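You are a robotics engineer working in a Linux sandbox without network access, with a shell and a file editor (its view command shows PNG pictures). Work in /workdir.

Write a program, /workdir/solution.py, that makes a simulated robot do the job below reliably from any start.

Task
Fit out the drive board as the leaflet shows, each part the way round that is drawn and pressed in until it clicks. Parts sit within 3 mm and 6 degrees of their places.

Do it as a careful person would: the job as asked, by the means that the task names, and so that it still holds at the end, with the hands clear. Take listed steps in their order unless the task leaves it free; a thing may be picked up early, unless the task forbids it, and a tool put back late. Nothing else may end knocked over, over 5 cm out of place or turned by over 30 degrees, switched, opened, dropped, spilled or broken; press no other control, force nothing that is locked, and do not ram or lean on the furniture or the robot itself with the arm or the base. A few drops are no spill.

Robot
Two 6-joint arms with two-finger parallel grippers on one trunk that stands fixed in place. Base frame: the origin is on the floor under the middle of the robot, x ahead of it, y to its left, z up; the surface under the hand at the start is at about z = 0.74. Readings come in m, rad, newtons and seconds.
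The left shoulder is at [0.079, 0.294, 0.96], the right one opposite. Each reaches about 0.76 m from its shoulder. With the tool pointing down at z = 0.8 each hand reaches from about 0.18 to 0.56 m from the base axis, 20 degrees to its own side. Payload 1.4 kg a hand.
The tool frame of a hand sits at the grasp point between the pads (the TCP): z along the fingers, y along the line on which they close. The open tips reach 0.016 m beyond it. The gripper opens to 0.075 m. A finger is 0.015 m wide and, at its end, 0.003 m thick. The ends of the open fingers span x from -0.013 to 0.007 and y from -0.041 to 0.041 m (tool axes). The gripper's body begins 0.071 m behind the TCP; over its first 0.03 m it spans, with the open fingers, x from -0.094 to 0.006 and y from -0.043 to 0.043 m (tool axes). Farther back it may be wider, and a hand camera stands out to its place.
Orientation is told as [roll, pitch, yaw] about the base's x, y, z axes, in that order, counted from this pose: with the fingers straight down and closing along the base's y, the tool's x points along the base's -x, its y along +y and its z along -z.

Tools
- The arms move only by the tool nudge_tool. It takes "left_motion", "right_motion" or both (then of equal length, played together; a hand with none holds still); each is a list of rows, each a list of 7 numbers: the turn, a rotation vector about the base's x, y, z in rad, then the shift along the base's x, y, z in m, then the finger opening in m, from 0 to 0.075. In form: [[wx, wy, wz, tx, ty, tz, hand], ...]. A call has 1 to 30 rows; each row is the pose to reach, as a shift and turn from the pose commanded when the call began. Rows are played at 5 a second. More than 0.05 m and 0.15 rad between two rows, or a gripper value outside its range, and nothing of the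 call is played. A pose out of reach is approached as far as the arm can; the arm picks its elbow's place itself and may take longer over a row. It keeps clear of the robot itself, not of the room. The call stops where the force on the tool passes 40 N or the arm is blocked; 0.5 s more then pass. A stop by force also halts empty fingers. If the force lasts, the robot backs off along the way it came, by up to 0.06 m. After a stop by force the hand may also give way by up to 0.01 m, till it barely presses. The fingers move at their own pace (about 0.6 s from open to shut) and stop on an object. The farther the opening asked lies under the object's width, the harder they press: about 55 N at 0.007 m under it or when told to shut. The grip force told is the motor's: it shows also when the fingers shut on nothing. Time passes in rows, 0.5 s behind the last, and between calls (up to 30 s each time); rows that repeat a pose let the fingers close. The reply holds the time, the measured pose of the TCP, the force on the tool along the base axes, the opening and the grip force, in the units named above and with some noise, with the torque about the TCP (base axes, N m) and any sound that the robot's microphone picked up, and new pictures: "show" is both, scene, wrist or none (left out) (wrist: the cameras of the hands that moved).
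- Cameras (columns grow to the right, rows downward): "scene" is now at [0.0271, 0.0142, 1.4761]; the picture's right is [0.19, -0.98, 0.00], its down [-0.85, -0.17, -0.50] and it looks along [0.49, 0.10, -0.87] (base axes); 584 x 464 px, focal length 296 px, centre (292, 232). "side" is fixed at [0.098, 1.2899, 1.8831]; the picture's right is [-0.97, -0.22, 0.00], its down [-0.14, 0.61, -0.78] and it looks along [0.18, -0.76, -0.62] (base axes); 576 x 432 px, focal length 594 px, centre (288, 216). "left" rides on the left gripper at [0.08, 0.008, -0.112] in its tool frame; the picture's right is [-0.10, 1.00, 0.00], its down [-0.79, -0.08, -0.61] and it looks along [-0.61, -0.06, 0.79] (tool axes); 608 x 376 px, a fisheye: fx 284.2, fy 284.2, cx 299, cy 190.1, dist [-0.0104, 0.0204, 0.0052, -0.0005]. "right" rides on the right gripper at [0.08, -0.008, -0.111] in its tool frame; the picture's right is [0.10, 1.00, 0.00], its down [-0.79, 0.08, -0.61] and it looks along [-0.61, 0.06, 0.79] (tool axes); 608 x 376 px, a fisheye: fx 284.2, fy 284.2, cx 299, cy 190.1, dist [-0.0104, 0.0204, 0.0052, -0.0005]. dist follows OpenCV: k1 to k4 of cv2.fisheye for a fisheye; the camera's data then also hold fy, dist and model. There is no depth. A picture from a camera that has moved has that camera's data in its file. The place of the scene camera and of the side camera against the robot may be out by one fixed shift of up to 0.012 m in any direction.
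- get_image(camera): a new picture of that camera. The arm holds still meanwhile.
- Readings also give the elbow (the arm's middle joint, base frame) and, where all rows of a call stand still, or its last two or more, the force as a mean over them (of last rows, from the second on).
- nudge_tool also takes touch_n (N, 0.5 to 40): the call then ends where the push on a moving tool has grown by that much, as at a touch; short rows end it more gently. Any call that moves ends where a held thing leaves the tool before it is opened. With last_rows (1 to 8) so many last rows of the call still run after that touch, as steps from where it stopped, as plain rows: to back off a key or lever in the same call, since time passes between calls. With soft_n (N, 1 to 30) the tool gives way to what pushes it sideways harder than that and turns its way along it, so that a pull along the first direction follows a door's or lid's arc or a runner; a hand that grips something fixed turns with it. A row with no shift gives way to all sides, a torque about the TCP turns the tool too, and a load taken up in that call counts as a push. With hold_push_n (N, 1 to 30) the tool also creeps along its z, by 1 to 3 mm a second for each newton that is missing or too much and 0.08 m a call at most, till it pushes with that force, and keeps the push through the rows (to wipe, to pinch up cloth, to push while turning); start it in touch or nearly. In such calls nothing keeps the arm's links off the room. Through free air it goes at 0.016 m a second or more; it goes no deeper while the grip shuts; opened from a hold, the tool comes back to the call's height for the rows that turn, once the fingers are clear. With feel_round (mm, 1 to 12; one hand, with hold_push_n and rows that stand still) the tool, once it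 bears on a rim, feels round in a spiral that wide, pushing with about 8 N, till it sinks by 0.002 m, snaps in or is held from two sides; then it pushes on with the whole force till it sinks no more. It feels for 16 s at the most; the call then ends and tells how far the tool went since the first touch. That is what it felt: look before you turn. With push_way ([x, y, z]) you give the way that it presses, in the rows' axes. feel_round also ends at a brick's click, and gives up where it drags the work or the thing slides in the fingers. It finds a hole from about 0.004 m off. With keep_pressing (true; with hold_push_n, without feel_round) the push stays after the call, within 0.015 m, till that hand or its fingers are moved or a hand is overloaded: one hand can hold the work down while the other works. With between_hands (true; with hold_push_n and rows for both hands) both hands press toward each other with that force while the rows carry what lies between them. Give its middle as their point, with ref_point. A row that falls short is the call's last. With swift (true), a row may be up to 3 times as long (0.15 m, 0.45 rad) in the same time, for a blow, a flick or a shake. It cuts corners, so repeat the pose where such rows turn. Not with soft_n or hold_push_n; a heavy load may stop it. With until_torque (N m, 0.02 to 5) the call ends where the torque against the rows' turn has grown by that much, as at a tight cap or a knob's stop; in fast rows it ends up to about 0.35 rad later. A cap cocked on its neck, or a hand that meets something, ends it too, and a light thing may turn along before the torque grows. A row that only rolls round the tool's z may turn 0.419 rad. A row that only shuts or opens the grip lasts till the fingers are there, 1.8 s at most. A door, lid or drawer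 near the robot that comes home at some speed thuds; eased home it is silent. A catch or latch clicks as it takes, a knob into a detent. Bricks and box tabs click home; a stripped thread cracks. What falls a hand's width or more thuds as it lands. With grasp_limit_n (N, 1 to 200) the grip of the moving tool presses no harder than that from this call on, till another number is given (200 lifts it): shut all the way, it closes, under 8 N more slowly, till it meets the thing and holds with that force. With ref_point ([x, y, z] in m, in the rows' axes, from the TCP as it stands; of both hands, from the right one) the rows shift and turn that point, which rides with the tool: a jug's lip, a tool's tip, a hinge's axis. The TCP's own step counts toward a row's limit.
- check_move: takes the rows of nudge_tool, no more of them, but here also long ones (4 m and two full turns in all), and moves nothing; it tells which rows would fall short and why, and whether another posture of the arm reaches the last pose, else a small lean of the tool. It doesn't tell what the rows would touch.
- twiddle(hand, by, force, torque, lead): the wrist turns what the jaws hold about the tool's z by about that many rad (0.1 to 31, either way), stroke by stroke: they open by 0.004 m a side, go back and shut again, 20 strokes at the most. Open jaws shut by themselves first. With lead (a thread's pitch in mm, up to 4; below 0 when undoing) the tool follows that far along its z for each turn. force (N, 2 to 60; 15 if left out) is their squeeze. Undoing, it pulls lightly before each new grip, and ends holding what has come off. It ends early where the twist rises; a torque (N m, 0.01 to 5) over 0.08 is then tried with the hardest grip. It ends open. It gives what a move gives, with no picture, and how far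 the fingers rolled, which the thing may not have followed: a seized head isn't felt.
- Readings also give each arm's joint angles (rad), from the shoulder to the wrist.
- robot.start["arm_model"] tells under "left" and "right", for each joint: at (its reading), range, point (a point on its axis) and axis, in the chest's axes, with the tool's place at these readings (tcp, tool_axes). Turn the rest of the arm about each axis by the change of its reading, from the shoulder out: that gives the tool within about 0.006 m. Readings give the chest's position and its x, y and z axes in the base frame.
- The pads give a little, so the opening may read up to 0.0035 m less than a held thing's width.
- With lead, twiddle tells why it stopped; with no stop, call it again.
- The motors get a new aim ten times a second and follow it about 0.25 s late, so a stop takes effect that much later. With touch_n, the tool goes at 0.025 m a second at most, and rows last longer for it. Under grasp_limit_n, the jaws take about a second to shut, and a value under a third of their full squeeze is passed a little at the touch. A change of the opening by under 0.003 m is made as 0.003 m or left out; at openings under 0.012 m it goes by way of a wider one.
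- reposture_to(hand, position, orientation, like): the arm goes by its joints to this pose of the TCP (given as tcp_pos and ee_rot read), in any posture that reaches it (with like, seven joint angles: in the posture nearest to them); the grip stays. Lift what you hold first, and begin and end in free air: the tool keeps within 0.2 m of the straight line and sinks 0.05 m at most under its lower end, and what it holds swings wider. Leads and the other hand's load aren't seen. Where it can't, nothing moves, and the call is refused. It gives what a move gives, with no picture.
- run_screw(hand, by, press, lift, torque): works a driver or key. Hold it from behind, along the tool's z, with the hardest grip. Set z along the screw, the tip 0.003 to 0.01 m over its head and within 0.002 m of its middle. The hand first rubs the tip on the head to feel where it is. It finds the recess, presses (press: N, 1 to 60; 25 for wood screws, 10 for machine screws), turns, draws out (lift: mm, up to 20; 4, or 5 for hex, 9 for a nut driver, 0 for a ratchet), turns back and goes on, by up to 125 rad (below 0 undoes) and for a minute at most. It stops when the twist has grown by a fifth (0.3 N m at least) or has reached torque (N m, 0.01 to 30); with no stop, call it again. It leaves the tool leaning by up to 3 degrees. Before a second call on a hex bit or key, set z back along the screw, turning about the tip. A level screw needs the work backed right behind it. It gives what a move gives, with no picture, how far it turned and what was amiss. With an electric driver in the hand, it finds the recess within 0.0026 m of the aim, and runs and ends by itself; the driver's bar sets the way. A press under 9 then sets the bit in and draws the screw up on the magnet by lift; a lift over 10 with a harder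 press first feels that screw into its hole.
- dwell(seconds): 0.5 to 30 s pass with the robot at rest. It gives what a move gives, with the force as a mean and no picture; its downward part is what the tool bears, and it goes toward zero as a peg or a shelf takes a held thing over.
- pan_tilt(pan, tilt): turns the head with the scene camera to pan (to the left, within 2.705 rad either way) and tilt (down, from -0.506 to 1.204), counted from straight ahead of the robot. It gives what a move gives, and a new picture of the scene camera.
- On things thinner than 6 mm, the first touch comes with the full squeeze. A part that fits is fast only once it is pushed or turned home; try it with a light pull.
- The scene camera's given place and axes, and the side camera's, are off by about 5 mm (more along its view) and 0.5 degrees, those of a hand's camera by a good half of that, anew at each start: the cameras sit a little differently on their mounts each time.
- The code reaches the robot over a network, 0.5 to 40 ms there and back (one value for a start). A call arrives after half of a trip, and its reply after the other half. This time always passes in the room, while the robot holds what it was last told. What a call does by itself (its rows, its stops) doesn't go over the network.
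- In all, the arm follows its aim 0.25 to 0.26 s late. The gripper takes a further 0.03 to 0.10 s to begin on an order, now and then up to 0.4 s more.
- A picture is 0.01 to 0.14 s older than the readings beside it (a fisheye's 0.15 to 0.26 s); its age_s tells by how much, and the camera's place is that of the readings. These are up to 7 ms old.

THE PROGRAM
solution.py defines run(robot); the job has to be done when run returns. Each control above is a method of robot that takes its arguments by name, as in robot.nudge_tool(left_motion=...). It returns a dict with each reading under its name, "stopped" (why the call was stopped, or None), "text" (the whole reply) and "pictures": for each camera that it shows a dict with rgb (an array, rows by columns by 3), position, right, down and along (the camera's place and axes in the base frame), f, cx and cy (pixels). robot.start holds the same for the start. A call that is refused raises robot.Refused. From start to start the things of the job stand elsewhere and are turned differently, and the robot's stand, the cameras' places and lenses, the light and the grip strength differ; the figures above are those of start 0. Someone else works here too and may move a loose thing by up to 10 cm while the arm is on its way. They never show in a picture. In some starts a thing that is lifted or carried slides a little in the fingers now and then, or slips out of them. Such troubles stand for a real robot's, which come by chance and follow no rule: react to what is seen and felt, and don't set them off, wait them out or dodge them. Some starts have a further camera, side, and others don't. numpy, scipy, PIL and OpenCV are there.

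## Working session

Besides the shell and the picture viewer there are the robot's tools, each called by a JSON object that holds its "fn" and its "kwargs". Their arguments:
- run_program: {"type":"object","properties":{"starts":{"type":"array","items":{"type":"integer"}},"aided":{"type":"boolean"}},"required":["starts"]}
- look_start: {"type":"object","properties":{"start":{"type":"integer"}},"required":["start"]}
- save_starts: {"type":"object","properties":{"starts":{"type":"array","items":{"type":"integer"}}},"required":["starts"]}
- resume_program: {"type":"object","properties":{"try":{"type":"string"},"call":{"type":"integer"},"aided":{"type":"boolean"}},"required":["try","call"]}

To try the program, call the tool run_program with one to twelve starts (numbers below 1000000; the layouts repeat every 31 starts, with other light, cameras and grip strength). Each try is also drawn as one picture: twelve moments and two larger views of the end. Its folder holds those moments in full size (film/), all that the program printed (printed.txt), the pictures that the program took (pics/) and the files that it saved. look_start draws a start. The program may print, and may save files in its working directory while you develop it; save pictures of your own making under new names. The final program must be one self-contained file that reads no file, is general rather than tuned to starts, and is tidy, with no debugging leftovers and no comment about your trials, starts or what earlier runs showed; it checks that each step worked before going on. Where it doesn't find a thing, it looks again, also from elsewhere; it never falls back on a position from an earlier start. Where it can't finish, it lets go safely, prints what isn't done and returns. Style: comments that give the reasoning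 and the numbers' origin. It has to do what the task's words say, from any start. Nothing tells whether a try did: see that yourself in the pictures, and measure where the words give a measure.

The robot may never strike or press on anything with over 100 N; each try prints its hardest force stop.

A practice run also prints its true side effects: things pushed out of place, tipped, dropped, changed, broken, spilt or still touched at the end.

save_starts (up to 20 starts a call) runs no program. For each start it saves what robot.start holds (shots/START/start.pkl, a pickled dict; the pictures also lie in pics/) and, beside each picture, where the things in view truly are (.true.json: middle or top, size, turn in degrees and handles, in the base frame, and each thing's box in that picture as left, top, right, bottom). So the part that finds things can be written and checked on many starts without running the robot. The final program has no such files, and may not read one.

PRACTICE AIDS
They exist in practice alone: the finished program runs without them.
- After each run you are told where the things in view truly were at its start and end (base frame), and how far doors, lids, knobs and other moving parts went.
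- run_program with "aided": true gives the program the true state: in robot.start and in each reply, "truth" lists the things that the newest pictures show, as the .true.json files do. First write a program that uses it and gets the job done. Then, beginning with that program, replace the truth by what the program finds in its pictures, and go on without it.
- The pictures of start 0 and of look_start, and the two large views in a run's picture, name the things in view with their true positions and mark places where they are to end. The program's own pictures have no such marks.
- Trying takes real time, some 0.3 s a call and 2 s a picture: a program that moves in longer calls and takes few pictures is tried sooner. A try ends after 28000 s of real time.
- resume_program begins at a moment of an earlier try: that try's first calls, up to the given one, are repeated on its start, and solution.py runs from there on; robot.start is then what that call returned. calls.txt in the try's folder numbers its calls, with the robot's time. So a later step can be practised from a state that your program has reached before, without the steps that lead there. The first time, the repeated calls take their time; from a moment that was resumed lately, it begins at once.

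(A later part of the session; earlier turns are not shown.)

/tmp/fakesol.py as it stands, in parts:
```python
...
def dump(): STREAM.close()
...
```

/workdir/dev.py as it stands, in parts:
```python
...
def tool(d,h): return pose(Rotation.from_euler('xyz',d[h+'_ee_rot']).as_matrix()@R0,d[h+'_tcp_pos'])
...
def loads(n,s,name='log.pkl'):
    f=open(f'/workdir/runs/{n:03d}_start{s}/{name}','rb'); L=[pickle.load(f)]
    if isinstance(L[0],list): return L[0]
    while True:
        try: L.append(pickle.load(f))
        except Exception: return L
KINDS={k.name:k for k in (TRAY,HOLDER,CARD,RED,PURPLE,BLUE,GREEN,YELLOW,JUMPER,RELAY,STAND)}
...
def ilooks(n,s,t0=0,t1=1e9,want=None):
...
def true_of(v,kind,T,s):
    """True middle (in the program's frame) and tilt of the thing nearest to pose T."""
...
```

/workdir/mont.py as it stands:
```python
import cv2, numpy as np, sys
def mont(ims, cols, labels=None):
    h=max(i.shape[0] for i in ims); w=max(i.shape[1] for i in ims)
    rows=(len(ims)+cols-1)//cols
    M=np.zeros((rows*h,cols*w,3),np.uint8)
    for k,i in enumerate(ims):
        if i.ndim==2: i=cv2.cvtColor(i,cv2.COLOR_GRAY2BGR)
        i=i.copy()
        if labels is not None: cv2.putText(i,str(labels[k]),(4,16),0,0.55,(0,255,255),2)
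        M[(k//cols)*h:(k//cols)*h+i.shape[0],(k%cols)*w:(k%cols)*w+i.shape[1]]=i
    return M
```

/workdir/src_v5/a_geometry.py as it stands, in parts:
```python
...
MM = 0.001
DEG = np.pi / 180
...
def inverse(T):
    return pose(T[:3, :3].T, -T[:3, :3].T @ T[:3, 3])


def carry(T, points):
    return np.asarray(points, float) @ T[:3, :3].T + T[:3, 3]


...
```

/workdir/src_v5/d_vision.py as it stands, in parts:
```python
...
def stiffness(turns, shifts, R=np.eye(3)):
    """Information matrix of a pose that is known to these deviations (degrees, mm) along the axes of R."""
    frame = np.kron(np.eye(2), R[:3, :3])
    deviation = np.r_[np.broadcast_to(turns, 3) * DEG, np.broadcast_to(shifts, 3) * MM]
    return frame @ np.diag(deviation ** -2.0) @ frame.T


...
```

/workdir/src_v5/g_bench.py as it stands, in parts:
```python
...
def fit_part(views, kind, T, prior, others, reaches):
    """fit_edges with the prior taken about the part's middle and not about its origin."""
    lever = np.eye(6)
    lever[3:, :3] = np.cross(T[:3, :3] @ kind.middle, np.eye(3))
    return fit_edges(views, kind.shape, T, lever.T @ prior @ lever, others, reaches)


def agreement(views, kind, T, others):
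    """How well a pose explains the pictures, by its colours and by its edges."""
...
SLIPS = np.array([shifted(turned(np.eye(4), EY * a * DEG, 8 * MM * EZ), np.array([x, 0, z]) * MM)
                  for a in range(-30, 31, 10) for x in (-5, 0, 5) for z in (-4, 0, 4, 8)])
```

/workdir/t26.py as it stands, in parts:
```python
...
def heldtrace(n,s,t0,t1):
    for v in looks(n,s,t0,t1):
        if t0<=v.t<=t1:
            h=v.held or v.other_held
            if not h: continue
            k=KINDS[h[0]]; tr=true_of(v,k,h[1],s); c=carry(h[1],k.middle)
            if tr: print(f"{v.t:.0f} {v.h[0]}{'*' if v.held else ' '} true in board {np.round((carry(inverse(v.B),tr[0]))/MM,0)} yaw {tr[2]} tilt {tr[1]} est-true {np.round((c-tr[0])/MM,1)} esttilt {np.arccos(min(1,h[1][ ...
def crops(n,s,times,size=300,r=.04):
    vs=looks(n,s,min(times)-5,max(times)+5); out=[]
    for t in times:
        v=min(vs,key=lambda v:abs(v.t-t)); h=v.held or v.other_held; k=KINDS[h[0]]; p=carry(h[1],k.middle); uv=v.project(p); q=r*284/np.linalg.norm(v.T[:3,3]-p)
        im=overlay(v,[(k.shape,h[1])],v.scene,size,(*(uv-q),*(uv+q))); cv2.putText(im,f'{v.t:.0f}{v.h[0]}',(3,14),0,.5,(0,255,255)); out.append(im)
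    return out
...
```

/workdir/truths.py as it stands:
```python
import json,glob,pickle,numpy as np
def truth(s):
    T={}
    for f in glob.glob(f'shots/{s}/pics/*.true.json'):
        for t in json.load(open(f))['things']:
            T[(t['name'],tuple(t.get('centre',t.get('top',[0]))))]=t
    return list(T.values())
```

```bash
cd /workdir && cat t26.py; sed -n 40,100p dev.py; grep -n "SLIPS" src/*.py; cat src/d_vision.py | sed -n 60,260p
```

```text
from dev import *
from t5 import TRUE
def heldtrace(n,s,t0,t1):
    for v in looks(n,s,t0,t1):
        if t0<=v.t<=t1:
            h=v.held or v.other_held
            if not h: continue
            k=KINDS[h[0]]; tr=true_of(v,k,h[1],s); c=carry(h[1],k.middle)
            if tr: print(f"{v.t:.0f} {v.h[0]}{'*' if v.held else ' '} true in board {np.round((carry(inverse(v.B),tr[0]))/MM,0)} yaw {tr[2]} tilt {tr[1]} est-true {np.round((c-tr[0])/MM,1)} esttilt {np.arccos(min(1,h[1][2,2]))/DEG:.0f}")
def crops(n,s,times,size=300,r=.04):
    vs=looks(n,s,min(times)-5,max(times)+5); out=[]
    for t in times:
        v=min(vs,key=lambda v:abs(v.t-t)); h=v.held or v.other_held; k=KINDS[h[0]]; p=carry(h[1],k.middle); uv=v.project(p); q=r*284/np.linalg.norm(v.T[:3,3]-p)
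        im=overlay(v,[(k.shape,h[1])],v.scene,size,(*(uv-q),*(uv+q))); cv2.putText(im,f'{v.t:.0f}{v.h[0]}',(3,14),0,.5,(0,255,255)); out.append(im)
    return out
if __name__=='__main__':
    a=sys.argv[1:]; heldtrace(*map(int,a))

def brief(n,s,t0,t1,level=2):
    t=0
    for e in loads(n,s):
        if e[0]!='note': t=e[2].get('time_s',t)
        elif e[1][0]=='say' and t0<=t<=t1 and e[1][2]<=level and 'search' not in e[1][1]:
            m=e[1][1]; print(m.split()[0]+' TROUBLE '+m.strip().split('\n')[-1][-60:] if 'TROUBLE' in m else m.split('\n')[0][:170])
    while True:
        try: L.append(pickle.load(f))
        except Exception: return L
KINDS={k.name:k for k in (TRAY,HOLDER,CARD,RED,PURPLE,BLUE,GREEN,YELLOW,JUMPER,RELAY,STAND)}
U=np.array([DEG]*3+[MM]*3)
def ilooks(n,s,t0=0,t1=1e9,want=None):
    L=loads(n,s)
    for i,e in enumerate(L):
        if e[0]=='note' and e[1][0]=='look':
            _,tag,h,T,M,gain,held,B,*more=e[1]; d=L[more[3]][2] if len(more)>3 else next(x for x in L[i::-1] if x[0]!='note')[2]
            if not t0<=d['time_s']<=t1 or (want and not want(i,e[1])): continue
            v=View(d['pictures'][h],T,gain); v.hand=seen_hand(inverse(M),d[h+'_width']); v.tag,v.h,v.held,v.B,v.d,v.M,v.i=tag,h,held,B,d,M,i
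            v.t=d['time_s']
            if more:
                v.things=[(KINDS[n],T) for n,T in more[0]]; v.scene=[(BOARD,B)]+[(k.shape,T) for k,T in v.things]; v.other,v.other_held=more[1:3]; v.hand+=[(sh,inverse(v.T)@P) for sh,P in whole_hand(v.other,d[('left' if h=='right' else 'right')+'_width'])]
            yield v
def looks(*a): return list(ilooks(*a))
def says(n,s,t0=0,t1=1e9,level=2):
    t=0
    for e in loads(n,s):
        if e[0]!='note': t=e[2].get('time_s',t)
        elif e[1][0]=='say' and t0<=t<=t1 and (len(e[1])<3 or e[1][2]<=level): print(e[1][1][:700])
def trace(n,s,word,t0,t1,h,near):
    for e in loads(n,s):
        if e[0]=='nudge_tool' and t0<=e[2]['time_s']<=t1:
            d=e[2]; ts=[t for t in d.get('truth',[]) if word in t['name']]
            t=min(ts,key=lambda t:np.linalg.norm(np.array(t['centre'])[:2]-near)) if ts else None
            print(round(d['time_s'],1),len(e[1].get(h+'_motion',[])),'P' if d['pictures'] else ' ',np.round(np.array(d[h+'_tcp_pos'])*1000,1),np.round(np.array(d[h+'_ee_rot'])/DEG,1),d[h+'_wrist_force'],d[h+'_width'],t and (t['centre'],t['yaw'],t['tilt']),d.get('heard') or '')
def true_of(v,kind,T,s):
    """True middle (in the program's frame) and tilt of the thing nearest to pose T."""
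    from t5 import TRUE
    Bt=pose(p=(*TRUE[s%31],.768)); F=v.B@inverse(Bt); c=carry(T,kind.middle)
    ts=[t for t in v.d.get('truth',[]) if t['name'].split()[-1]==kind.name.split()[-1]]
    if not ts: return None
    t=min(ts,key=lambda t:np.linalg.norm(carry(F,t['centre'])-c))
    return carry(F,t['centre']),t['tilt'],t['yaw']
src/g_bench.py:316:SLIPS = np.array([shifted(turned(np.eye(4), EY * a * DEG, 8 * MM * EZ), np.array([x, 0, z]) * MM)
src/i_job.py:205:        self.find_load(giver, SLIPS)
src/i_job.py:268:                self.find_load(arm, SLIPS)
        count = len(flat)
        flat = np.vstack([flat, np.zeros((256 - count % 256, 2), np.float32)]).reshape(-1, 256, 2)
        out = cv2.remap(self.rgb if image is None else image, flat, None, cv2.INTER_CUBIC)
        return out.reshape(flat.shape[0] * 256, -1)[:count].reshape(*np.shape(uv)[:-1], -1)

    def with_hand(self, scene):
        return list(scene) + [(shape, self.T @ T) for shape, T in self.hand]


def painted(material, normal):
    """Expected colours of faces in each of their looks, between those of a side and those of a top."""
    up = np.clip(normal[..., 2:, None], 0, 1)
    return LOOKS[2 * material] * (1 - up) + LOOKS[2 * material + 1] * up


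class Edges:
    """Where a shape's visible edges may lie in a picture: a few candidates on the normal of each edge point."""

    def __init__(self, view, shape, T, others, reach):
        self.view = view
        points, ways = carry(T, shape.edge_points), shape.edge_ways @ T[:3, :3].T
        uv = view.project(points)
        along = view.project(points + 0.2 * MM * ways) - uv
        keep = np.flatnonzero(view.shows(uv, 4) & (np.linalg.norm(along, axis=1) > 0.03))
        uv, across = uv[keep], unit(along[keep])[:, ::-1] * [1, -1]
        # Rays to both sides tell what an edge parts. Edges with another within 1.6 px blur into it and are left out.
        probes = uv[:, None] + across[:, None] * np.array([-1.6, -0.15, 0.15, 1.6])[:, None]
        hits = cast(view.with_hand([(shape, T)] + list(others)), view.T[:3, 3], view.rays(probes))
        depth, thing, solid, material, normal = (h.reshape(len(keep), 4, *h.shape[1:]) for h in hits)
        alike = (material[:, 1:] == material[:, :-1]) & (np.abs(np.diff(normal, axis=1)).sum(-1) < 0.3)
        distance = np.linalg.norm(points[keep] - view.T[:3, 3], axis=1)[:, None]
        own = (thing == 0) & (solid == shape.edge_solid[keep, None]) & (np.abs(depth - distance) < 0.012 * distance)
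        hidden = (depth[:, 1:3] < 0.988 * distance).any(1)
        good = alike[:, 0] & alike[:, 2] & ~alike[:, 1] & own[:, 1:3].any(1) & ~hidden
        self.index = keep[good]
        self.points, self.uv, self.across = shape.edge_points[self.index], uv[good], across[good]
        material, normal = material[good, 1:3], normal[good, 1:3]
        self.sharp = material[:, 0] != material[:, 1]  # a crease between faces of one colour may not show at all
        self.offset, self.worth = self.search(material, tone(painted(material, normal)), reach)

    def search(self, material, expected, reach, most=3):
        if not len(self.uv):
            return np.zeros((2, 0, most))
        s = np.arange(-reach - 2, reach + 2.1, 0.5)
        line = self.uv[:, None] + self.across[:, None] * s[:, None]
        side = self.across[:, None, ::-1] * [0.8, -0.8]
        profile = self.view.sample(np.stack([line - side, line, line + side])).mean(0)
        step = np.linalg.norm(profile[:, 5:-3] - profile[:, 3:-5], axis=-1)
        low = np.linalg.norm(profile[:, 4:-4] - profile[:, 2:-6], axis=-1)
        high = np.linalg.norm(profile[:, 6:-2] - profile[:, 4:-4], axis=-1)
        peak = (step >= low) & (step > high)
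        offset = s[4:-4] + 0.25 * (low - high) / np.minimum(low + high - 2 * step, -1e-6) * peak
        # An edge counts by its contrast and by how much more each side looks like its own face than the other side does.
        sides = tone(np.stack([profile[:, 1:-7], profile[:, 7:-1]]))
        misses = sides[:, None, None] - np.float32(expected).transpose(1, 2, 0, 3)[None, :, :, :, None]
        miss = (np.sqrt(np.einsum("...k,...k", misses, misses)) + 0.2 * (1 - LOOK_ODDS)[:, None, None]).min(2)
        known = (material >= 0).T[:, :, None]
        better = (known[0] * (miss[1, 0] - miss[0, 0]) + known[1] * (miss[0, 1] - miss[1, 1])) / known.sum(0)
        worst = np.maximum(known[0] * miss[0, 0], known[1] * miss[1, 1])
        order = np.where(self.sharp[:, None], 1 / (1 + np.exp(-np.clip(better / 0.05, -20, 20))), 0.4)
        worth = peak * step ** 2 / (step ** 2 + 14 ** 2) * order / (1 + (worst / 0.6) ** 4)
        best = np.argsort(-worth / (1 + (offset / (reach + 1)) ** 2), axis=1)[:, :most]
        return np.take_along_axis(offset, best, 1), np.take_along_axis(worth, best, 1)

    def travel(self, T):
        """How far (px) the edge points have moved along their normals with the shape at pose T."""
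        return ((self.view.project(carry(T, self.points)) - self.uv) * self.across).sum(1)

    def match(self, T, spread):
        """For each edge point the way (px) to its likeliest candidate, and that candidate's weight."""
        miss = self.offset - self.travel(T)[:, None]
        weight = self.worth / (1 + (miss / spread) ** 2) ** 2
        best = weight.argmax(1)[:, None]
        return np.take_along_axis(miss, best, 1)[:, 0], np.take_along_axis(weight, best, 1)[:, 0]


class Fit:
    """A fitted pose, the share of visible edge points that found their edge, their number, and the pose's information."""

    def __init__(self, T, share, count, information):
        self.T, self.share, self.count, self.information = T, share, count, information


def stiffness(turns, shifts, R=np.eye(3)):
    """Information matrix of a pose that is known to these deviations (degrees, mm) along the axes of R."""
    frame = np.kron(np.eye(2), R[:3, :3])
    deviation = np.r_[np.broadcast_to(turns, 3) * DEG, np.broadcast_to(shifts, 3) * MM]
    return frame @ np.diag(deviation ** -2.0) @ frame.T


def fit_edges(views, shape, T, prior, others=(), reaches=(6, 3), anchor=None):
    """Move a shape till its edges lie on those in the pictures; the prior holds it toward the anchor."""
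    anchor = T if anchor is None else anchor
    for reach in reaches:
        found = [Edges(view, shape, T, others, reach) for view in views]
        slopes = [np.stack([e.travel(twisted(T, 1e-4 * d)) for d in np.eye(6)], 1) / 1e-4 for e in found]
        J = np.vstack(slopes)
        for spread in np.geomspace(reach, 0.7, 8):
            miss, weight = np.hstack([e.match(T, spread) for e in found])
            # Neighbouring points share their errors, so each is taken as good to about a pixel only.
            information = J.T @ (J * weight[:, None])
            step = np.linalg.solve(information + prior, J.T @ (weight * miss) + prior @ twist_between(T, anchor))
            T = twisted(T, step)
    weight = np.hstack([e.match(T, 1.0)[1] for e in found])
    sharp = np.hstack([e.sharp for e in found])
    return Fit(T, weight[sharp].sum() / max(sharp.sum(), 8), int(sharp.sum()), information)


def usual_colour(colours):
    """The commonest colour among samples, by a mean shift from their median."""
    tones = tone(colours)
    middle = np.median(tones, 0)
    for width in (0.25, 0.18, 0.12, 0.09, 0.07, 0.07):
        weight = np.exp(-0.5 * (((tones - middle) / [2, 1, 1] / width) ** 2).sum(1)) + 1e-12
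        middle = weight @ tones / weight.sum()
    return weight @ colours / weight.sum()


def tone_scale(face, colour):
    """The matrix that turns a miss in tone from a face's colour into deviations.

    Gloss and the camera's saturation change a colour's strength by a quarter, its hue much less. Dark faces are noisy,
    and light differs most on metal and on sides. The mat is the colour that pictures are balanced on.
    """
    _, a, b = tone(colour)
    strength, noise = np.hypot(a, b), 2.5 / (colour.mean() + 14)
    light = 0.2 if MATERIALS[face // 2] in ("steel", "gold", "black", "finger") or face % 2 == 0 else 0.16
    spread = (light, 0.06, 0.04) if face <= MAT_FACE else (light, 0.035 + noise + 0.27 * strength, 0.035 + noise + 0.08 * strength)
    c, s = unit(np.array([a + 1e-6, b]))
    return np.array([[1, 0, 0], [0, c, s], [0, -s, c]]) / np.array(spread)[:, None]


LOOK_TONES = np.float32(tone(LOOKS))
LOOK_SCALES = np.float32([[tone_scale(face, colour) for colour in looks] for face, looks in enumerate(LOOKS)])


def likeness(tones, face):
    """How much (0 to 1) some tones look like a face."""
    misses = [(tones - usual) @ scale.T for usual, scale in zip(LOOK_TONES[face], LOOK_SCALES[face])]
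    return np.maximum.reduce([odds * np.exp(-0.5 * np.einsum("...k,...k", m, m)) for odds, m in zip(LOOK_ODDS, misses)])


def ordinariness(tones, faces):
    """How much pixels look like the mat, lit or in shade, or like whatever else is known to be there."""
    result = np.maximum(likeness(tones, MAT_FACE), likeness(tones, MAT_SHADE))
    for face in np.unique(faces[faces > MAT_FACE]):
        where = faces == face
        result[where] = np.maximum(result[where], likeness(tones[where], face))
    return result


def faces_of(hits):
    return np.where(hits[3] >= 0, 2 * hits[3] + (hits[4][:, 2] > 0.5), -1)


class Patch:
    """A square piece of a picture round a point, for laying drawings of a shape over it at every shift up to a reach."""

    def __init__(self, view, point, radius, reach, others=(), size=22):
        self.view, self.point = view, point
        distance = np.linalg.norm(point - view.T[:3, 3])
        per_metre = view.f[0] / distance * (1.15 if view.k is not None else 1.35)
        self.stride = max(1.0, radius * per_metre / size)
        inner, self.play = (int(r * per_metre / self.stride) + 1 for r in (radius, reach))
        steps = np.arange(-inner - self.play, inner + self.play + 1) * self.stride
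        self.centre = view.project(point)
        uv = self.centre + np.stack(np.meshgrid(steps, steps), -1)
        self.tones = tone(view.sample(uv, cv2.GaussianBlur(view.rgb, (0, 0), 0.3 * self.stride)))
        self.rays = view.rays(uv[self.play:-self.play, self.play:-self.play])
        self.side = 2 * inner + 1
        hits = cast(view.with_hand(others), view.T[:3, 3], view.rays(uv))
        behind = faces_of(hits).reshape(uv.shape[:2])
        self.open = view.shows(uv, 1) & (hits[0].reshape(uv.shape[:2]) > distance - 0.3 * radius)
        self.without, self.evidence = ordinariness(self.tones, behind), {}

    def best(self, shape, T):
        """The best shift for a shape at a pose: the evidence for it there (log odds times pixels), and its pixel."""
        faces = faces_of(cast([(shape, T)], self.view.T[:3, 3], self.rays)).reshape(self.side, self.side)
        total = np.zeros((2 * self.play + 1,) * 2, np.float32)
        for face in np.unique(faces[faces >= 0]):
            if face not in self.evidence:
                odds = (likeness(self.tones, face) + 0.04) / (self.without + 0.1)
                self.evidence[face] = np.float32(np.log(odds) * self.open)
            total += cv2.matchTemplate(self.evidence[face], np.float32(faces == face), cv2.TM_CCORR)
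        _, score, _, at = cv2.minMaxLoc(total)
        return score / max((faces >= 0).sum(), 1), score * self.stride ** 2, self.centre + (np.array(at) - self.play) * self.stride

    def slide(self, shape, T):
        """As best, but with the pose slid level to where it fits."""
        mean, score, pixel = self.best(shape, T)
        return mean, score, shifted(T, self.view.on_plane(pixel, self.point[2])[0] - self.point)

    def preference(self, shape, A, B):
        """How much better pose A explains the colours than pose B, where both cover the picture."""
        inner = np.s_[self.play:-self.play, self.play:-self.play]
        hits = [cast([(shape, T)], self.view.T[:3, 3], self.rays) for T in (A, B)]
        misses = [((tone(painted(h[3], h[4])[:, 0]) - self.tones[inner].reshape(-1, 3)) ** 2).sum(1) for h in hits]
        both = (hits[0][3] >= 0) & (hits[1][3] >= 0) & self.open[inner].ravel()
        return (misses[1] - misses[0])[both].sum() * self.stride ** 2
```

```bash
cd /workdir && python3 - <<'E' 2>&1 | cut -c1-200
from t26 import *
heldtrace(17,34,154,187); print(); heldtrace(17,18,505,541)
c=crops(17,34,[156,157,163.6,164.5,169,169.9],size=300,r=.055)+crops(17,18,[508,509,515.5,516.5,520.9,521.8],size=300,r=.035)
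c=[cv2.resize(x,(260,260)) for x in c]
cv2.imwrite('v/a.png',np.vstack([np.hstack(c[:6]),np.hstack(c[6:])]))
E
sed -n 225,319p src/g_bench.py
```

```text
156 r* true in board [69. -2. 60.] yaw -91.0 tilt 2 est-true [-0.1 -0.1 -0.1] esttilt 0
157 l  true in board [69. -2. 60.] yaw -91.0 tilt 2 est-true [-0.1 -0.1 -0.1] esttilt 0
164 r* true in board [72. -1. 43.] yaw -90.0 tilt 3 est-true [0.9 0.3 3.6] esttilt 0
164 l  true in board [72. -1. 43.] yaw -90.0 tilt 3 est-true [0.9 0.2 3.7] esttilt 0
169 r* true in board [74.  3. 38.] yaw -88.0 tilt 7 est-true [-1.4  0.9  5.7] esttilt 1
170 l  true in board [74.  3. 38.] yaw -88.0 tilt 7 est-true [-1.3  0.9  5.7] esttilt 1
174 r* true in board [75.  3. 38.] yaw -87.0 tilt 9 est-true [-1.7  0.1  7.3] esttilt 1
178 r* true in board [75.  3. 38.] yaw -87.0 tilt 9 est-true [-1.5  0.1  7.2] esttilt 1
185 r* true in board [75.  2. 38.] yaw -88.0 tilt 11 est-true [-1.2  0.1  7.9] esttilt 1
185 l  true in board [75.  1. 38.] yaw -88.0 tilt 11 est-true [-1.2  1.   7.9] esttilt 1

508 r* true in board [ 19. -99.  45.] yaw -89.0 tilt 1 est-true [-1.3 -0.  -0.8] esttilt 0
509 l  true in board [ 19. -99.  45.] yaw -89.0 tilt 1 est-true [-1.3 -0.1 -0.8] esttilt 0
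516 r* true in board [  19. -100.   26.] yaw -90.0 tilt 1 est-true [-0.3 -0.4  0.4] esttilt 0
516 l  true in board [  19. -100.   26.] yaw -90.0 tilt 1 est-true [-0.4 -0.4  0.3] esttilt 0
521 r* true in board [ 19. -99.  20.] yaw -89.0 tilt 4 est-true [-0.4 -0.4  1.3] esttilt 0
522 l  true in board [ 19. -99.  20.] yaw -89.0 tilt 4 est-true [-0.4 -0.4  1.3] esttilt 0
526 r* true in board [ 20. -99.  20.] yaw -90.0 tilt 9 est-true [-0.  -0.3  2.4] esttilt 0
530 r* true in board [  20. -100.   17.] yaw -90.0 tilt 9 est-true [-0.4  0.   2.6] esttilt 1
538 r* true in board [  20. -100.   16.] yaw -90.0 tilt 9 est-true [-0.4 -0.3  2.9] esttilt 1
539 l  true in board [  20. -100.   16.] yaw -90.0 tilt 9 est-true [-0.4 -0.3  3. ] esttilt 1
        """The same for a part that leans on something or has fallen on the board. Two pictures give its height."""
        patches = [Patch(view, point, kind.radius, 0.02, self.scene(), size=14) for view in views[:2]]
        guesses = []
        for R in ANY_WAY:
            T = pose(R, point - R @ kind.middle)
            normal, pull, total = 0.02 * np.eye(3), 0.02 * point, 0
            for patch in patches:
                _, score, pixel = patch.best(kind.shape, T)
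                ray = patch.view.rays(pixel)[0]
                across = np.eye(3) - np.outer(ray, ray)
                normal, pull, total = normal + across, pull + across @ patch.view.T[:3, 3], total + score
            T = shifted(T, np.linalg.solve(normal, pull) - point)
            guesses.append((total, shifted(T, EZ * max(BENCH - carry(T, kind.shape.corners)[:, 2].min(), 0))))
        guesses = [T for _, T in sorted(guesses, key=lambda guess: -guess[0])[:10]] + [lying, shifted(lying, 3 * MM * EZ)]
        prior = stiffness(8, 3)
        return self.best_fit(kind, views, [fit_part(views, kind, T, prior, self.scene(), (6,)).T for T in guesses], prior)

    def search(self, kind, hints):
        """The poses at which the pictures show things of a kind that are not known yet, the clearest first."""
        count, found, tried = self.lacks(kind), [], []
        known = [t.middle for t in self.things if t.kind.colour == kind.colour]
        spots = sorted(((*spot, view) for view in self.views for spot in self.spots(view, kind)), key=lambda spot: -spot[0])

        def is_new(point, others, apart=0.8 * kind.radius):
            return all(np.linalg.norm((point - other)[:2]) > apart for other in others)

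        def distinct():
            found.sort(key=lambda match: -match[0])
            middles = [carry(match[1], kind.middle) for match in found]
            return [match for k, match in enumerate(found) if is_new(middles[k], known + middles[:k])]

        for strength, point, source in [(0, hint, None) for hint in hints] + spots:
            certain = [carry(T, kind.middle) for score, T, *_ in distinct() if score > CERTAIN]
            if len(tried) < count + 4 and is_new(point, known + certain) and is_new(point, tried, 0.018):
                tried.append(point)
                if views := self.best_views(kind, point + 0.005 * EZ):
                    found.append((*self.examine(kind, point, views), point, views))
                    # If it was moved between the pictures, they disagree. One of them will do if it is very clear.
                    if strength > 0.3 and found[-1][0] < CONVINCING and views != [source] and source is self.views[-1]:
                        score, T = self.examine(kind, point, [source])
                        found += [(score, T, point, [source])] * int(score > CERTAIN)
        relief = self.relief()
        for score, T, point, views in sorted(found, key=lambda match: -match[0])[:count + 2] if kind.grips else ():
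            settling = [match for match in distinct() if match[0] > (CONVINCING if self.is_slotted(kind, match[1]) else CERTAIN)]
            wanted = sum(match[0] > score or self.is_slotted(kind, match[1]) for match in settling) < count
            if wanted and relief.room(carry(T, outline_of(kind)) * [1, 1, 0] + EZ * (BENCH + MM), 3) < 0:
                # More freedom lets a wrong pose fit better too, so a part is only taken to lean if that is clearly better.
                score, T = self.examine_freely(kind, carry(T, kind.middle) if score > CONVINCING else point, views, T)
                found.append((score - 0.06, T, point, views))
        return [(score, T, views) for score, T, _, views in distinct()]

    def review(self):
        """Find again what has moved, and find what is lacking."""
        doubted = [t for t in self.things if not t.sure]
        if any(t.kind is CARD and not t.seat and t.T[2, 2] > 0.95 for t in doubted):
            doubted += [t for t in self.things if t.kind is STAND]
        self.things = [t for t in self.things if t not in doubted]
        for kind in filter(self.lacks, WANTED):
            before = [t for t in doubted if t.kind is kind]
            hints = [t.middle for t in before] + [t.middle for t in self.things if (kind, t.kind) == (CARD, STAND)]
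            for score, T, views in self.search(kind, hints)[:self.lacks(kind)]:
                if score > CONVINCING:
                    thing = Thing(kind, T)
                    thing.seat = next((t.seat for t in before if np.linalg.norm(t.middle - thing.middle) < 3 * MM), None)
                    thing.check_way_round(views, self.scene())
                    self.things.append(thing)


@functools.cache
def outline_of(kind):
    return surface_points(kind.shape.solids, 5)


def fit_part(views, kind, T, prior, others, reaches):
    """fit_edges with the prior taken about the part's middle and not about its origin."""
    lever = np.eye(6)
    lever[3:, :3] = np.cross(T[:3, :3] @ kind.middle, np.eye(3))
    return fit_edges(views, kind.shape, T, lever.T @ prior @ lever, others, reaches)


def agreement(views, kind, T, others):
    """How well a pose explains the pictures, by its colours and by its edges."""
    colours, edges = [], []
    for view in views:
        colours.append(Patch(view, carry(T, kind.middle), kind.radius, MM, others).best(kind.shape, T)[0])
        found = Edges(view, kind.shape, T, others, 2)
        edges.append(found.match(T, 1.0)[1][found.sharp])
    return 0.2 * np.mean(colours) + np.hstack(edges).sum() / max(len(np.hstack(edges)), 20)


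# Slips of a part in the jaws, in the tool's frame: turns about the pads' middle, and shifts, mostly out of the jaws.
SLIPS = np.array([shifted(turned(np.eye(4), EY * a * DEG, 8 * MM * EZ), np.array([x, 0, z]) * MM)
                  for a in range(-30, 31, 10) for x in (-5, 0, 5) for z in (-4, 0, 4, 8)])
```

View /workdir/v/a.png

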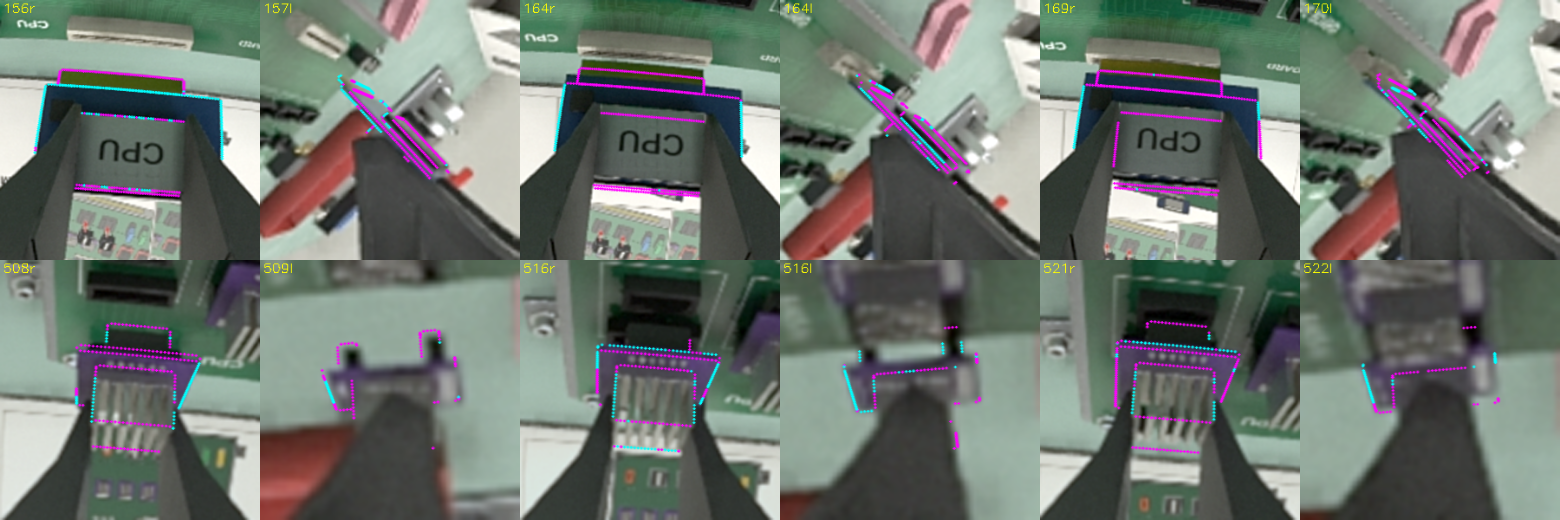

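```bash
cd /workdir && cat > t63.py <<'E'
# replay of the held-part measurements of each plugging, old rule against new ones, against the truth
from dev import *
def episodes(n,s):
    L=loads(n,s); eps=[]; cur=None
    for i,e in enumerate(L):
        if e[0]!='note': continue
        a=e[1]
        if a[0]=='say':
            m=a[1]
            if ' plug ' in m: cur=[]; eps.append(cur)
            elif m.startswith('  press') or 'TROUBLE' in m: cur=None
        if a[0]=='held' and cur is not None:
            lk=[j for j in range(i,0,-1) if L[j][0]=='note' and L[j][1][0]=='look'][:2][::-1]
            cur.append((lk,a))
    return eps
def err(v,kind,T,s):
    tr=true_of(v,kind,T,s)
    if not tr: return None
    Tb=inverse(v.B)@T
    return np.r_[(carry(T,kind.middle)-tr[0])/MM, np.arccos(min(1,Tb[2,2]))/DEG-tr[1]]
def new(views,kind,others,tool,hold,seen,tight=.4,drop=.85,margin=.03):
    prior=stiffness((2,3,1.5),(2.5,.6,2.5),tool); T0=tool@inverse(hold)
    T=fit_part(views,kind,T0,prior/(tight**2 if seen else 1),others,(6,3,2)).T; score=agreement(views,kind,T,others); searched=False
    if not seen or score<drop*seen:
        searched=True
        starts=sorted((tool@slip@inverse(hold) for slip in SLIPS),key=lambda T:-agreement(views,kind,T,others))
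        fits=[fit_part(views,kind,P,prior,others,(6,3,2)).T for P in starts[:4]]
        sc=[agreement(views,kind,P,others) for P in fits]
        if max(sc)>score+margin: T,score=fits[np.argmax(sc)],max(sc)
    return T,score,searched
if __name__=='__main__':
  n=int(sys.argv[1])
  for s in map(int,sys.argv[2:]):
    for ep in episodes(n,s):
        hold=seen=None; out=[]
        for k,(lk,a) in enumerate(ep):
            views=list(ilooks(n,s,0,1e9,lambda i,e:i in lk)); _,h,_,name,tl,H0,H1,r=a; kind=KINDS[name]; v=views[0]; others=v.scene
            if k==0: hold,seen,T,srch=H1,r-.03*0,tl@inverse(H1),False; seen=agreement(views,kind,T,others)
            else: T,seen,srch=new(views,kind,others,tl,hold,seen); hold=inverse(T)@tl
            e0,e1=err(v,kind,tl@inverse(H1),s),err(v,kind,T,s)
            out.append((s,round(v.t),name,k,e0,e1,r,seen,srch))
        for o in out: pickle.dump(o,open(f'/tmp/t63_{s}.pkl','ab'))
        if out and out[-1][4] is not None: o=out[-1]; print(s,o[1],o[2][:8],np.round(o[4],1),np.round(o[5],1),[f"{x[6]:.2f}/{x[7]:.2f}{'s'*x[8]}" for x in out],flush=True)
E
rm -f /tmp/t63_*; (timeout 570 python3 t63.py 17 34 7 44 > /tmp/a.txt 2>&1 & timeout 570 python3 t63.py 17 18 10 51 > /tmp/b.txt 2>&1; wait; cat /tmp/a.txt /tmp/b.txt | cut -c1-150)
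```

```text
34 169 processo [-1.9  1.1  7.6 -4.4] [-0.2  0.2 -0.1 -0. ] ['0.38/0.35', '0.20/0.33s', '0.21/0.42']
34 259 red driv [-0.5  0.   0.2 -0.3] [-0.5  0.   0.2 -0.4] ['0.63/0.59', '0.57/0.54', '0.56/0.53']
34 314 red driv [ 0.1 -0.5  0.2  3.5] [ 0.2 -0.5 -0.3  1.5] ['0.61/0.65', '0.57/0.54s', '0.50/0.49']
34 368 red driv [-0.1 -0.5 -0.1  0.3] [-0.1 -0.5 -0.2  0.2] ['0.76/0.73', '0.62/0.59s', '0.61/0.58']
34 415 red driv [ 0.  -0.1 -0.1  0.4] [ 0.  -0.1 -0.1  0.4] ['0.67/0.65', '0.55/0.52s', '0.57/0.54']
34 471 purple d [-0.2  0.3  0.3  1.3] [-0.2  0.2  0.2  0.5] ['0.55/0.52', '0.36/0.33s', '0.39/0.36']
34 520 purple d [-0.6 -0.3  1.9  3.3] [-0.3 -0.3  0.6 -0.9] ['0.59/0.56', '0.46/0.43s', '0.34/0.34s']
34 603 purple d [0.  0.4 0.2 0.6] [0.  0.4 0.3 0.6] ['0.70/0.67', '0.66/0.64', '0.61/0.58']
34 711 blue fus [-0.   0.5  0.3 -0.2] [-0.   0.4  0.2 -0. ] ['0.59/0.56', '0.60/0.57', '0.58/0.55']
34 798 green fu [0.3 0.3 0.1 0. ] [0.3 0.1 0.  0.6] ['0.67/0.64', '0.59/0.55', '0.52/0.50']
34 883 yellow f [-0.1  0.   0.9 -0.3] [-0.1  0.1  0.8 -0.4] ['0.64/0.61', '0.65/0.61', '0.60/0.57']
34 975 relay [ 0.6 -0.2 -0.1 -0.9] [ 0.5 -0.2 -0.1 -0.9] ['0.83/0.83', '0.78/0.75', '0.71/0.68']
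34 1063 relay [ 0.2 -0.5  0.  -0.2] [ 0.2 -0.6  0.  -0.5] ['0.80/0.77', '0.69/0.66', '0.68/0.65']
34 1177 loop jum [-0.1 -0.3  0.2 -1.6] [-0.1 -0.3  0.2 -1.7] ['0.75/0.72', '0.61/0.58s', '0.49/0.46s']
7 110 processo [-0.7  0.1 -0.1  0.1] [-0.7  0.1 -0.1  0.1] ['0.43/0.41', '0.30/0.27s', '0.37/0.35']
7 165 red driv [-0.1 -0.2 -0.5 -0.9] [-0.1 -0.2 -0.5 -1. ] ['0.48/0.53', '0.46/0.43s', '0.50/0.47']
7 214 red driv [ 0.1 -0.3  0.3 -0.8] [ 0.1 -0.3  0.3 -0.9] ['0.65/0.64', '0.60/0.57', '0.62/0.59']
7 293 red driv [ 0.3 -0.2 -1.1  0.3] [ 0.2 -0.2 -1.   0.4] ['0.46/0.42', '0.42/0.39', '0.42/0.39']
7 338 purple d [ 0.   0.3 -0.1  0.1] [ 0.   0.3 -0.1  0.2] ['0.55/0.54', '0.42/0.38s', '0.42/0.39']
7 386 purple d [-0.   0.4  0.1  0.1] [0.  0.4 0.1 0. ] ['0.59/0.58', '0.44/0.41s', '0.41/0.38']
7 437 purple d [-0.1  0.1 -0.7 -0.4] [-0.   0.1 -0.7 -0.7] ['0.54/0.51', '0.48/0.45', '0.43/0.40']
7 529 blue fus [-0.1 -0.   0.9 -0.5] [-0.2  0.2  0.9 -0.7] ['0.71/0.68', '0.61/0.56s', '0.63/0.62']
7 614 green fu [ 0.8  0.3 -0.2 -1.6] [ 0.7  0.2  0.1 -1.9] ['0.55/0.51', '0.38/0.35s', '0.24/0.20s']
7 731 yellow f [ 1.2  0.6 -0.7  1.2] [ 0.9  0.4 -0.2 -0.8] ['0.57/0.54', '0.45/0.42s', '0.34/0.33s']
7 813 relay [ 0.1 -0.2 -0.   0.4] [ 0.  -0.2 -0.   0.3] ['0.65/0.63', '0.55/0.52s', '0.51/0.47']
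7 893 relay [-0.3  0.3 -0.2 -0.5] [-0.3  0.3 -0.2 -0.6] ['0.74/0.72', '0.62/0.57s', '0.55/0.52']
7 1008 loop jum [-0.1 -0.3  0.2 -0.3] [-0.1 -0.3  0.2 -0.6] ['0.65/0.61', '0.53/0.49s', '0.54/0.51']
44 115 processo [ 0.5 -0.3 -0.3 -0.6] [ 0.5 -0.3 -0.3 -0.6] ['0.40/0.36', '0.39/0.37', '0.40/0.38']
44 185 red driv [ 0.1 -0.   0.  -0.3] [ 0.2 -0.1  0.  -0.7] ['0.70/0.69', '0.63/0.61', '0.59/0.56']
44 249 red driv [ 0.1  0.  -0.1 -0.2] [ 0.1 -0.  -0.1 -0.8] ['0.56/0.53', '0.60/0.56', '0.57/0.54']
44 339 red driv [ 0.4 -1.   0.2  0.9] [ 0.4 -1.   0.2  0.7] ['0.61/0.58', '0.57/0.51', '0.47/0.44']
44 415 purple d [ 0.  -0.2 -0.3  0.7] [ 0.  -0.2 -0.3  0.5] ['0.47/0.44', '0.34/0.31s', '0.33/0.30']
44 468 purple d [ 0.   0.1 -0.2 -0.3] [ 0.1  0.1 -0.2 -0.4] ['0.71/0.66', '0.55/0.52s', '0.59/0.56']
44 518 purple d [ 0.1 -0.  -0.4  0.6] [ 0.1  0.2 -0.4  0.2] ['0.52/0.49', '0.42/0.37s', '0.38/0.36']
44 671 blue fus [0.4 0.1 0.5 1.6] [ 0.4 -0.2  0.5  0.1] ['0.73/0.71', '0.47/0.44s', '0.45/0.39']
44 759 green fu [ 0.5  0.   0.  -0.4] [ 0.4  0.2  0.5 -0.6] ['0.50/0.50', '0.36/0.31s', '0.29/0.25s']
44 846 yellow f [ 0.2  0.1 -0.2  0.1] [ 0.3  0.2 -0.2  0.7] ['0.64/0.60', '0.60/0.56', '0.60/0.56']
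44 962 relay [-0.   0.3  0.  -0.9] [ 0.   0.2 -0.  -0.7] ['0.54/0.51', '0.48/0.46', '0.47/0.44']
44 1021 relay [ 0.7 -0.4 -0.3  0.2] [ 0.2 -0.3 -0.3 -0.4] ['0.78/0.75', '0.74/0.71', '0.74/0.70']
44 1167 loop jum [-0.3  0.  -0.1 -1.7] [-0.6 -0.1  0.7 -1. ] ['0.72/0.70', '0.45/0.49s', '0.46/0.44']
18 104 processo [ 0.3  0.1 -0.3  0.7] [ 0.4  0.1 -0.4  0.8] ['0.45/0.41', '0.39/0.34s', '0.41/0.37']
18 230 red driv [ 0.   0.6 -0.6 -0.5] [ 0.   0.6 -0.7 -0.7] ['0.56/0.53', '0.45/0.42s', '0.47/0.43']
18 276 red driv [ 0.1 -0.4  0.3  0.9] [ 0.1 -0.3  0.4 -0.1] ['0.47/0.43', '0.38/0.35s', '0.42/0.39']
18 357 red driv [-0.2 -0.2 -0.2 -0.2] [-0.2 -0.2 -0.2 -0.5] ['0.60/0.56', '0.62/0.58', '0.63/0.59']
18 414 purple d [ 0.   0.5  0.3 -0.7] [ 0.   0.5  0.3 -0.7] ['0.63/0.60', '0.60/0.57', '0.51/0.48s']
18 461 purple d [-0.2  0.1 -0.  -0.1] [-0.2  0.  -0.3 -0.6] ['0.46/0.46', '0.36/0.33s', '0.32/0.29']
18 521 purple d [-0.7 -0.3  2.7  2. ] [-0.2 -0.3  0.6 -2.8] ['0.59/0.57', '0.50/0.46s', '0.36/0.34s']
18 627 blue fus [-0.3 -0.5  0.1  0. ] [-0.3 -0.5  0.1 -0.2] ['0.54/0.53', '0.57/0.54', '0.51/0.48']
18 704 green fu [-0.3 -0.   0.8  0.1] [-0.3 -0.1  0.7  0.3] ['0.53/0.49', '0.47/0.45', '0.44/0.42']
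18 784 yellow f [ 0.7 -0.3  0.1 -0.2] [ 0.6 -0.2  0.1 -0.7] ['0.61/0.58', '0.55/0.52', '0.47/0.43s']
18 873 relay [ 0.2 -0.  -0.1  0.5] [ 0.2 -0.2 -0.   0.1] ['0.62/0.60', '0.56/0.52', '0.53/0.50']
18 953 relay [ 0.3 -0.1 -0.1  0.8] [ 0.3 -0.1 -0.   0.6] ['0.74/0.70', '0.70/0.64', '0.59/0.57']
18 1052 loop jum [-0.4 -0.2  0.4 -0.7] [-0.4 -0.2  0.6 -0.3] ['0.65/0.63', '0.68/0.62', '0.54/0.51s']
10 159 processo [ 0.8 -0.3 -0.3 -0.1] [ 0.8 -0.3 -0.3 -0.2] ['0.32/0.29', '0.29/0.27', '0.31/0.29']
10 229 red driv [ 0.2  0.1 -0.1 -0.5] [ 0.2  0.1 -0.1 -0.8] ['0.55/0.52', '0.52/0.49', '0.49/0.46']
10 281 red driv [-0.1 -0.1  0.2 -0.6] [-0.1 -0.1  0.2 -0.7] ['0.61/0.58', '0.57/0.55', '0.57/0.53']
10 331 red driv [ 0.3 -0.5 -0.1  0.2] [ 0.3 -0.5 -0.1  0.2] ['0.62/0.59', '0.54/0.51', '0.53/0.49']
10 391 purple d [ 0.4 -0.3 -0.4 -1. ] [ 0.4 -0.3 -0.4 -0.5] ['0.50/0.47', '0.54/0.50', '0.46/0.43']
10 446 purple d [-0.2 -0.   0.3 -0.2] [-0.2 -0.1  0.3 -0.3] ['0.54/0.51', '0.31/0.28s', '0.26/0.23s']
10 510 purple d [ 0.1  0.1 -0.3  0.3] [ 0.2  0.1 -0.2  0.2] ['0.64/0.61', '0.62/0.59', '0.58/0.54']
10 597 blue fus [-0.  -0.3  0.1  2.4] [-0.1  0.2  0.2  0.3] ['0.56/0.53', '0.51/0.46', '0.53/0.52']
10 729 green fu [ 0.4 -0.2 -0.   0.2] [ 0.3 -0.4  0.2 -0. ] ['0.47/0.43', '0.40/0.36s', '0.41/0.35']
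10 837 yellow f [ 1.  -0.5 -0.4 -0.5] [ 0.9 -0.4 -0.1 -0.6] ['0.52/0.51', '0.50/0.47', '0.46/0.49']
10 938 relay [ 0.2  0.  -0.3  0.4] [ 0.3 -0.1 -0.2  0.2] ['0.63/0.59', '0.56/0.52', '0.52/0.50']
10 1016 relay [-0.2  0.6 -0.5  0.4] [-0.2  0.5 -0.5  0.4] ['0.68/0.65', '0.57/0.53s', '0.48/0.46']
10 1126 loop jum [ 0.1  0.5 -0.7 -1.8] [ 0.1  0.3 -0.4 -0.6] ['0.63/0.59', '0.42/0.42s', '0.36/0.32s']
51 108 processo [ 0.3 -0.1 -0.2  0.2] [ 0.3 -0.1 -0.2  0.2] ['0.68/0.65', '0.59/0.57', '0.67/0.65']
51 168 red driv [-0.  -0.2 -0.2 -0.3] [-0.  -0.1 -0.2 -0.4] ['0.52/0.54', '0.51/0.49', '0.50/0.46']
51 223 red driv [ 0.   0.1 -0.  -0.3] [ 0.1  0.1 -0.  -0.4] ['0.57/0.52', '0.50/0.47', '0.50/0.47']
51 272 red driv [ 0.1  0.  -0.1  0.2] [ 0.1  0.  -0.1  0.1] ['0.78/0.74', '0.68/0.66', '0.71/0.69']
51 326 purple d [-0.  -0.1 -0.1 -1. ] [-0.  -0.1 -0.  -1. ] ['0.63/0.60', '0.51/0.48s', '0.45/0.41']
51 379 purple d [ 0.2 -0.1  0.3  0.3] [ 0.2 -0.1  0.2  0.1] ['0.59/0.57', '0.51/0.49', '0.44/0.40s']
51 438 purple d [-0.1  0.1 -0.5  0.6] [-0.1  0.1 -0.5  0.5] ['0.64/0.61', '0.61/0.58', '0.56/0.52']
51 517 blue fus [ 0.1  0.1  0.1 -0.2] [-0.1  0.1  0.1 -0.6] ['0.62/0.59', '0.65/0.60', '0.58/0.51']
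51 592 green fu [ 0.3 -1.1 -0.3 -2. ] [ 0.2 -1.1 -0.4 -2.5] ['0.55/0.52', '0.53/0.49', '0.56/0.53']
51 704 yellow f [ 0.2 -0.   0.1  0.2] [ 0.2 -0.   0.1  0.1] ['0.69/0.66', '0.62/0.58', '0.51/0.48s']
51 796 relay [ 0.3  0.2 -0.2  0.4] [ 0.3  0.2 -0.2  0.2] ['0.76/0.76', '0.63/0.60s', '0.61/0.57']
51 850 relay [-0.3 -0.5 -0.3 -0.7] [-0.3 -0.4 -0.2 -0.7] ['0.76/0.74', '0.71/0.69', '0.67/0.65']
51 923 loop jum [-0.5 -0.4 -0.7  0.4] [-0.3 -0.4 -0.3 -0.5] ['0.93/0.91', '0.89/0.88', '0.77/0.65s']
```

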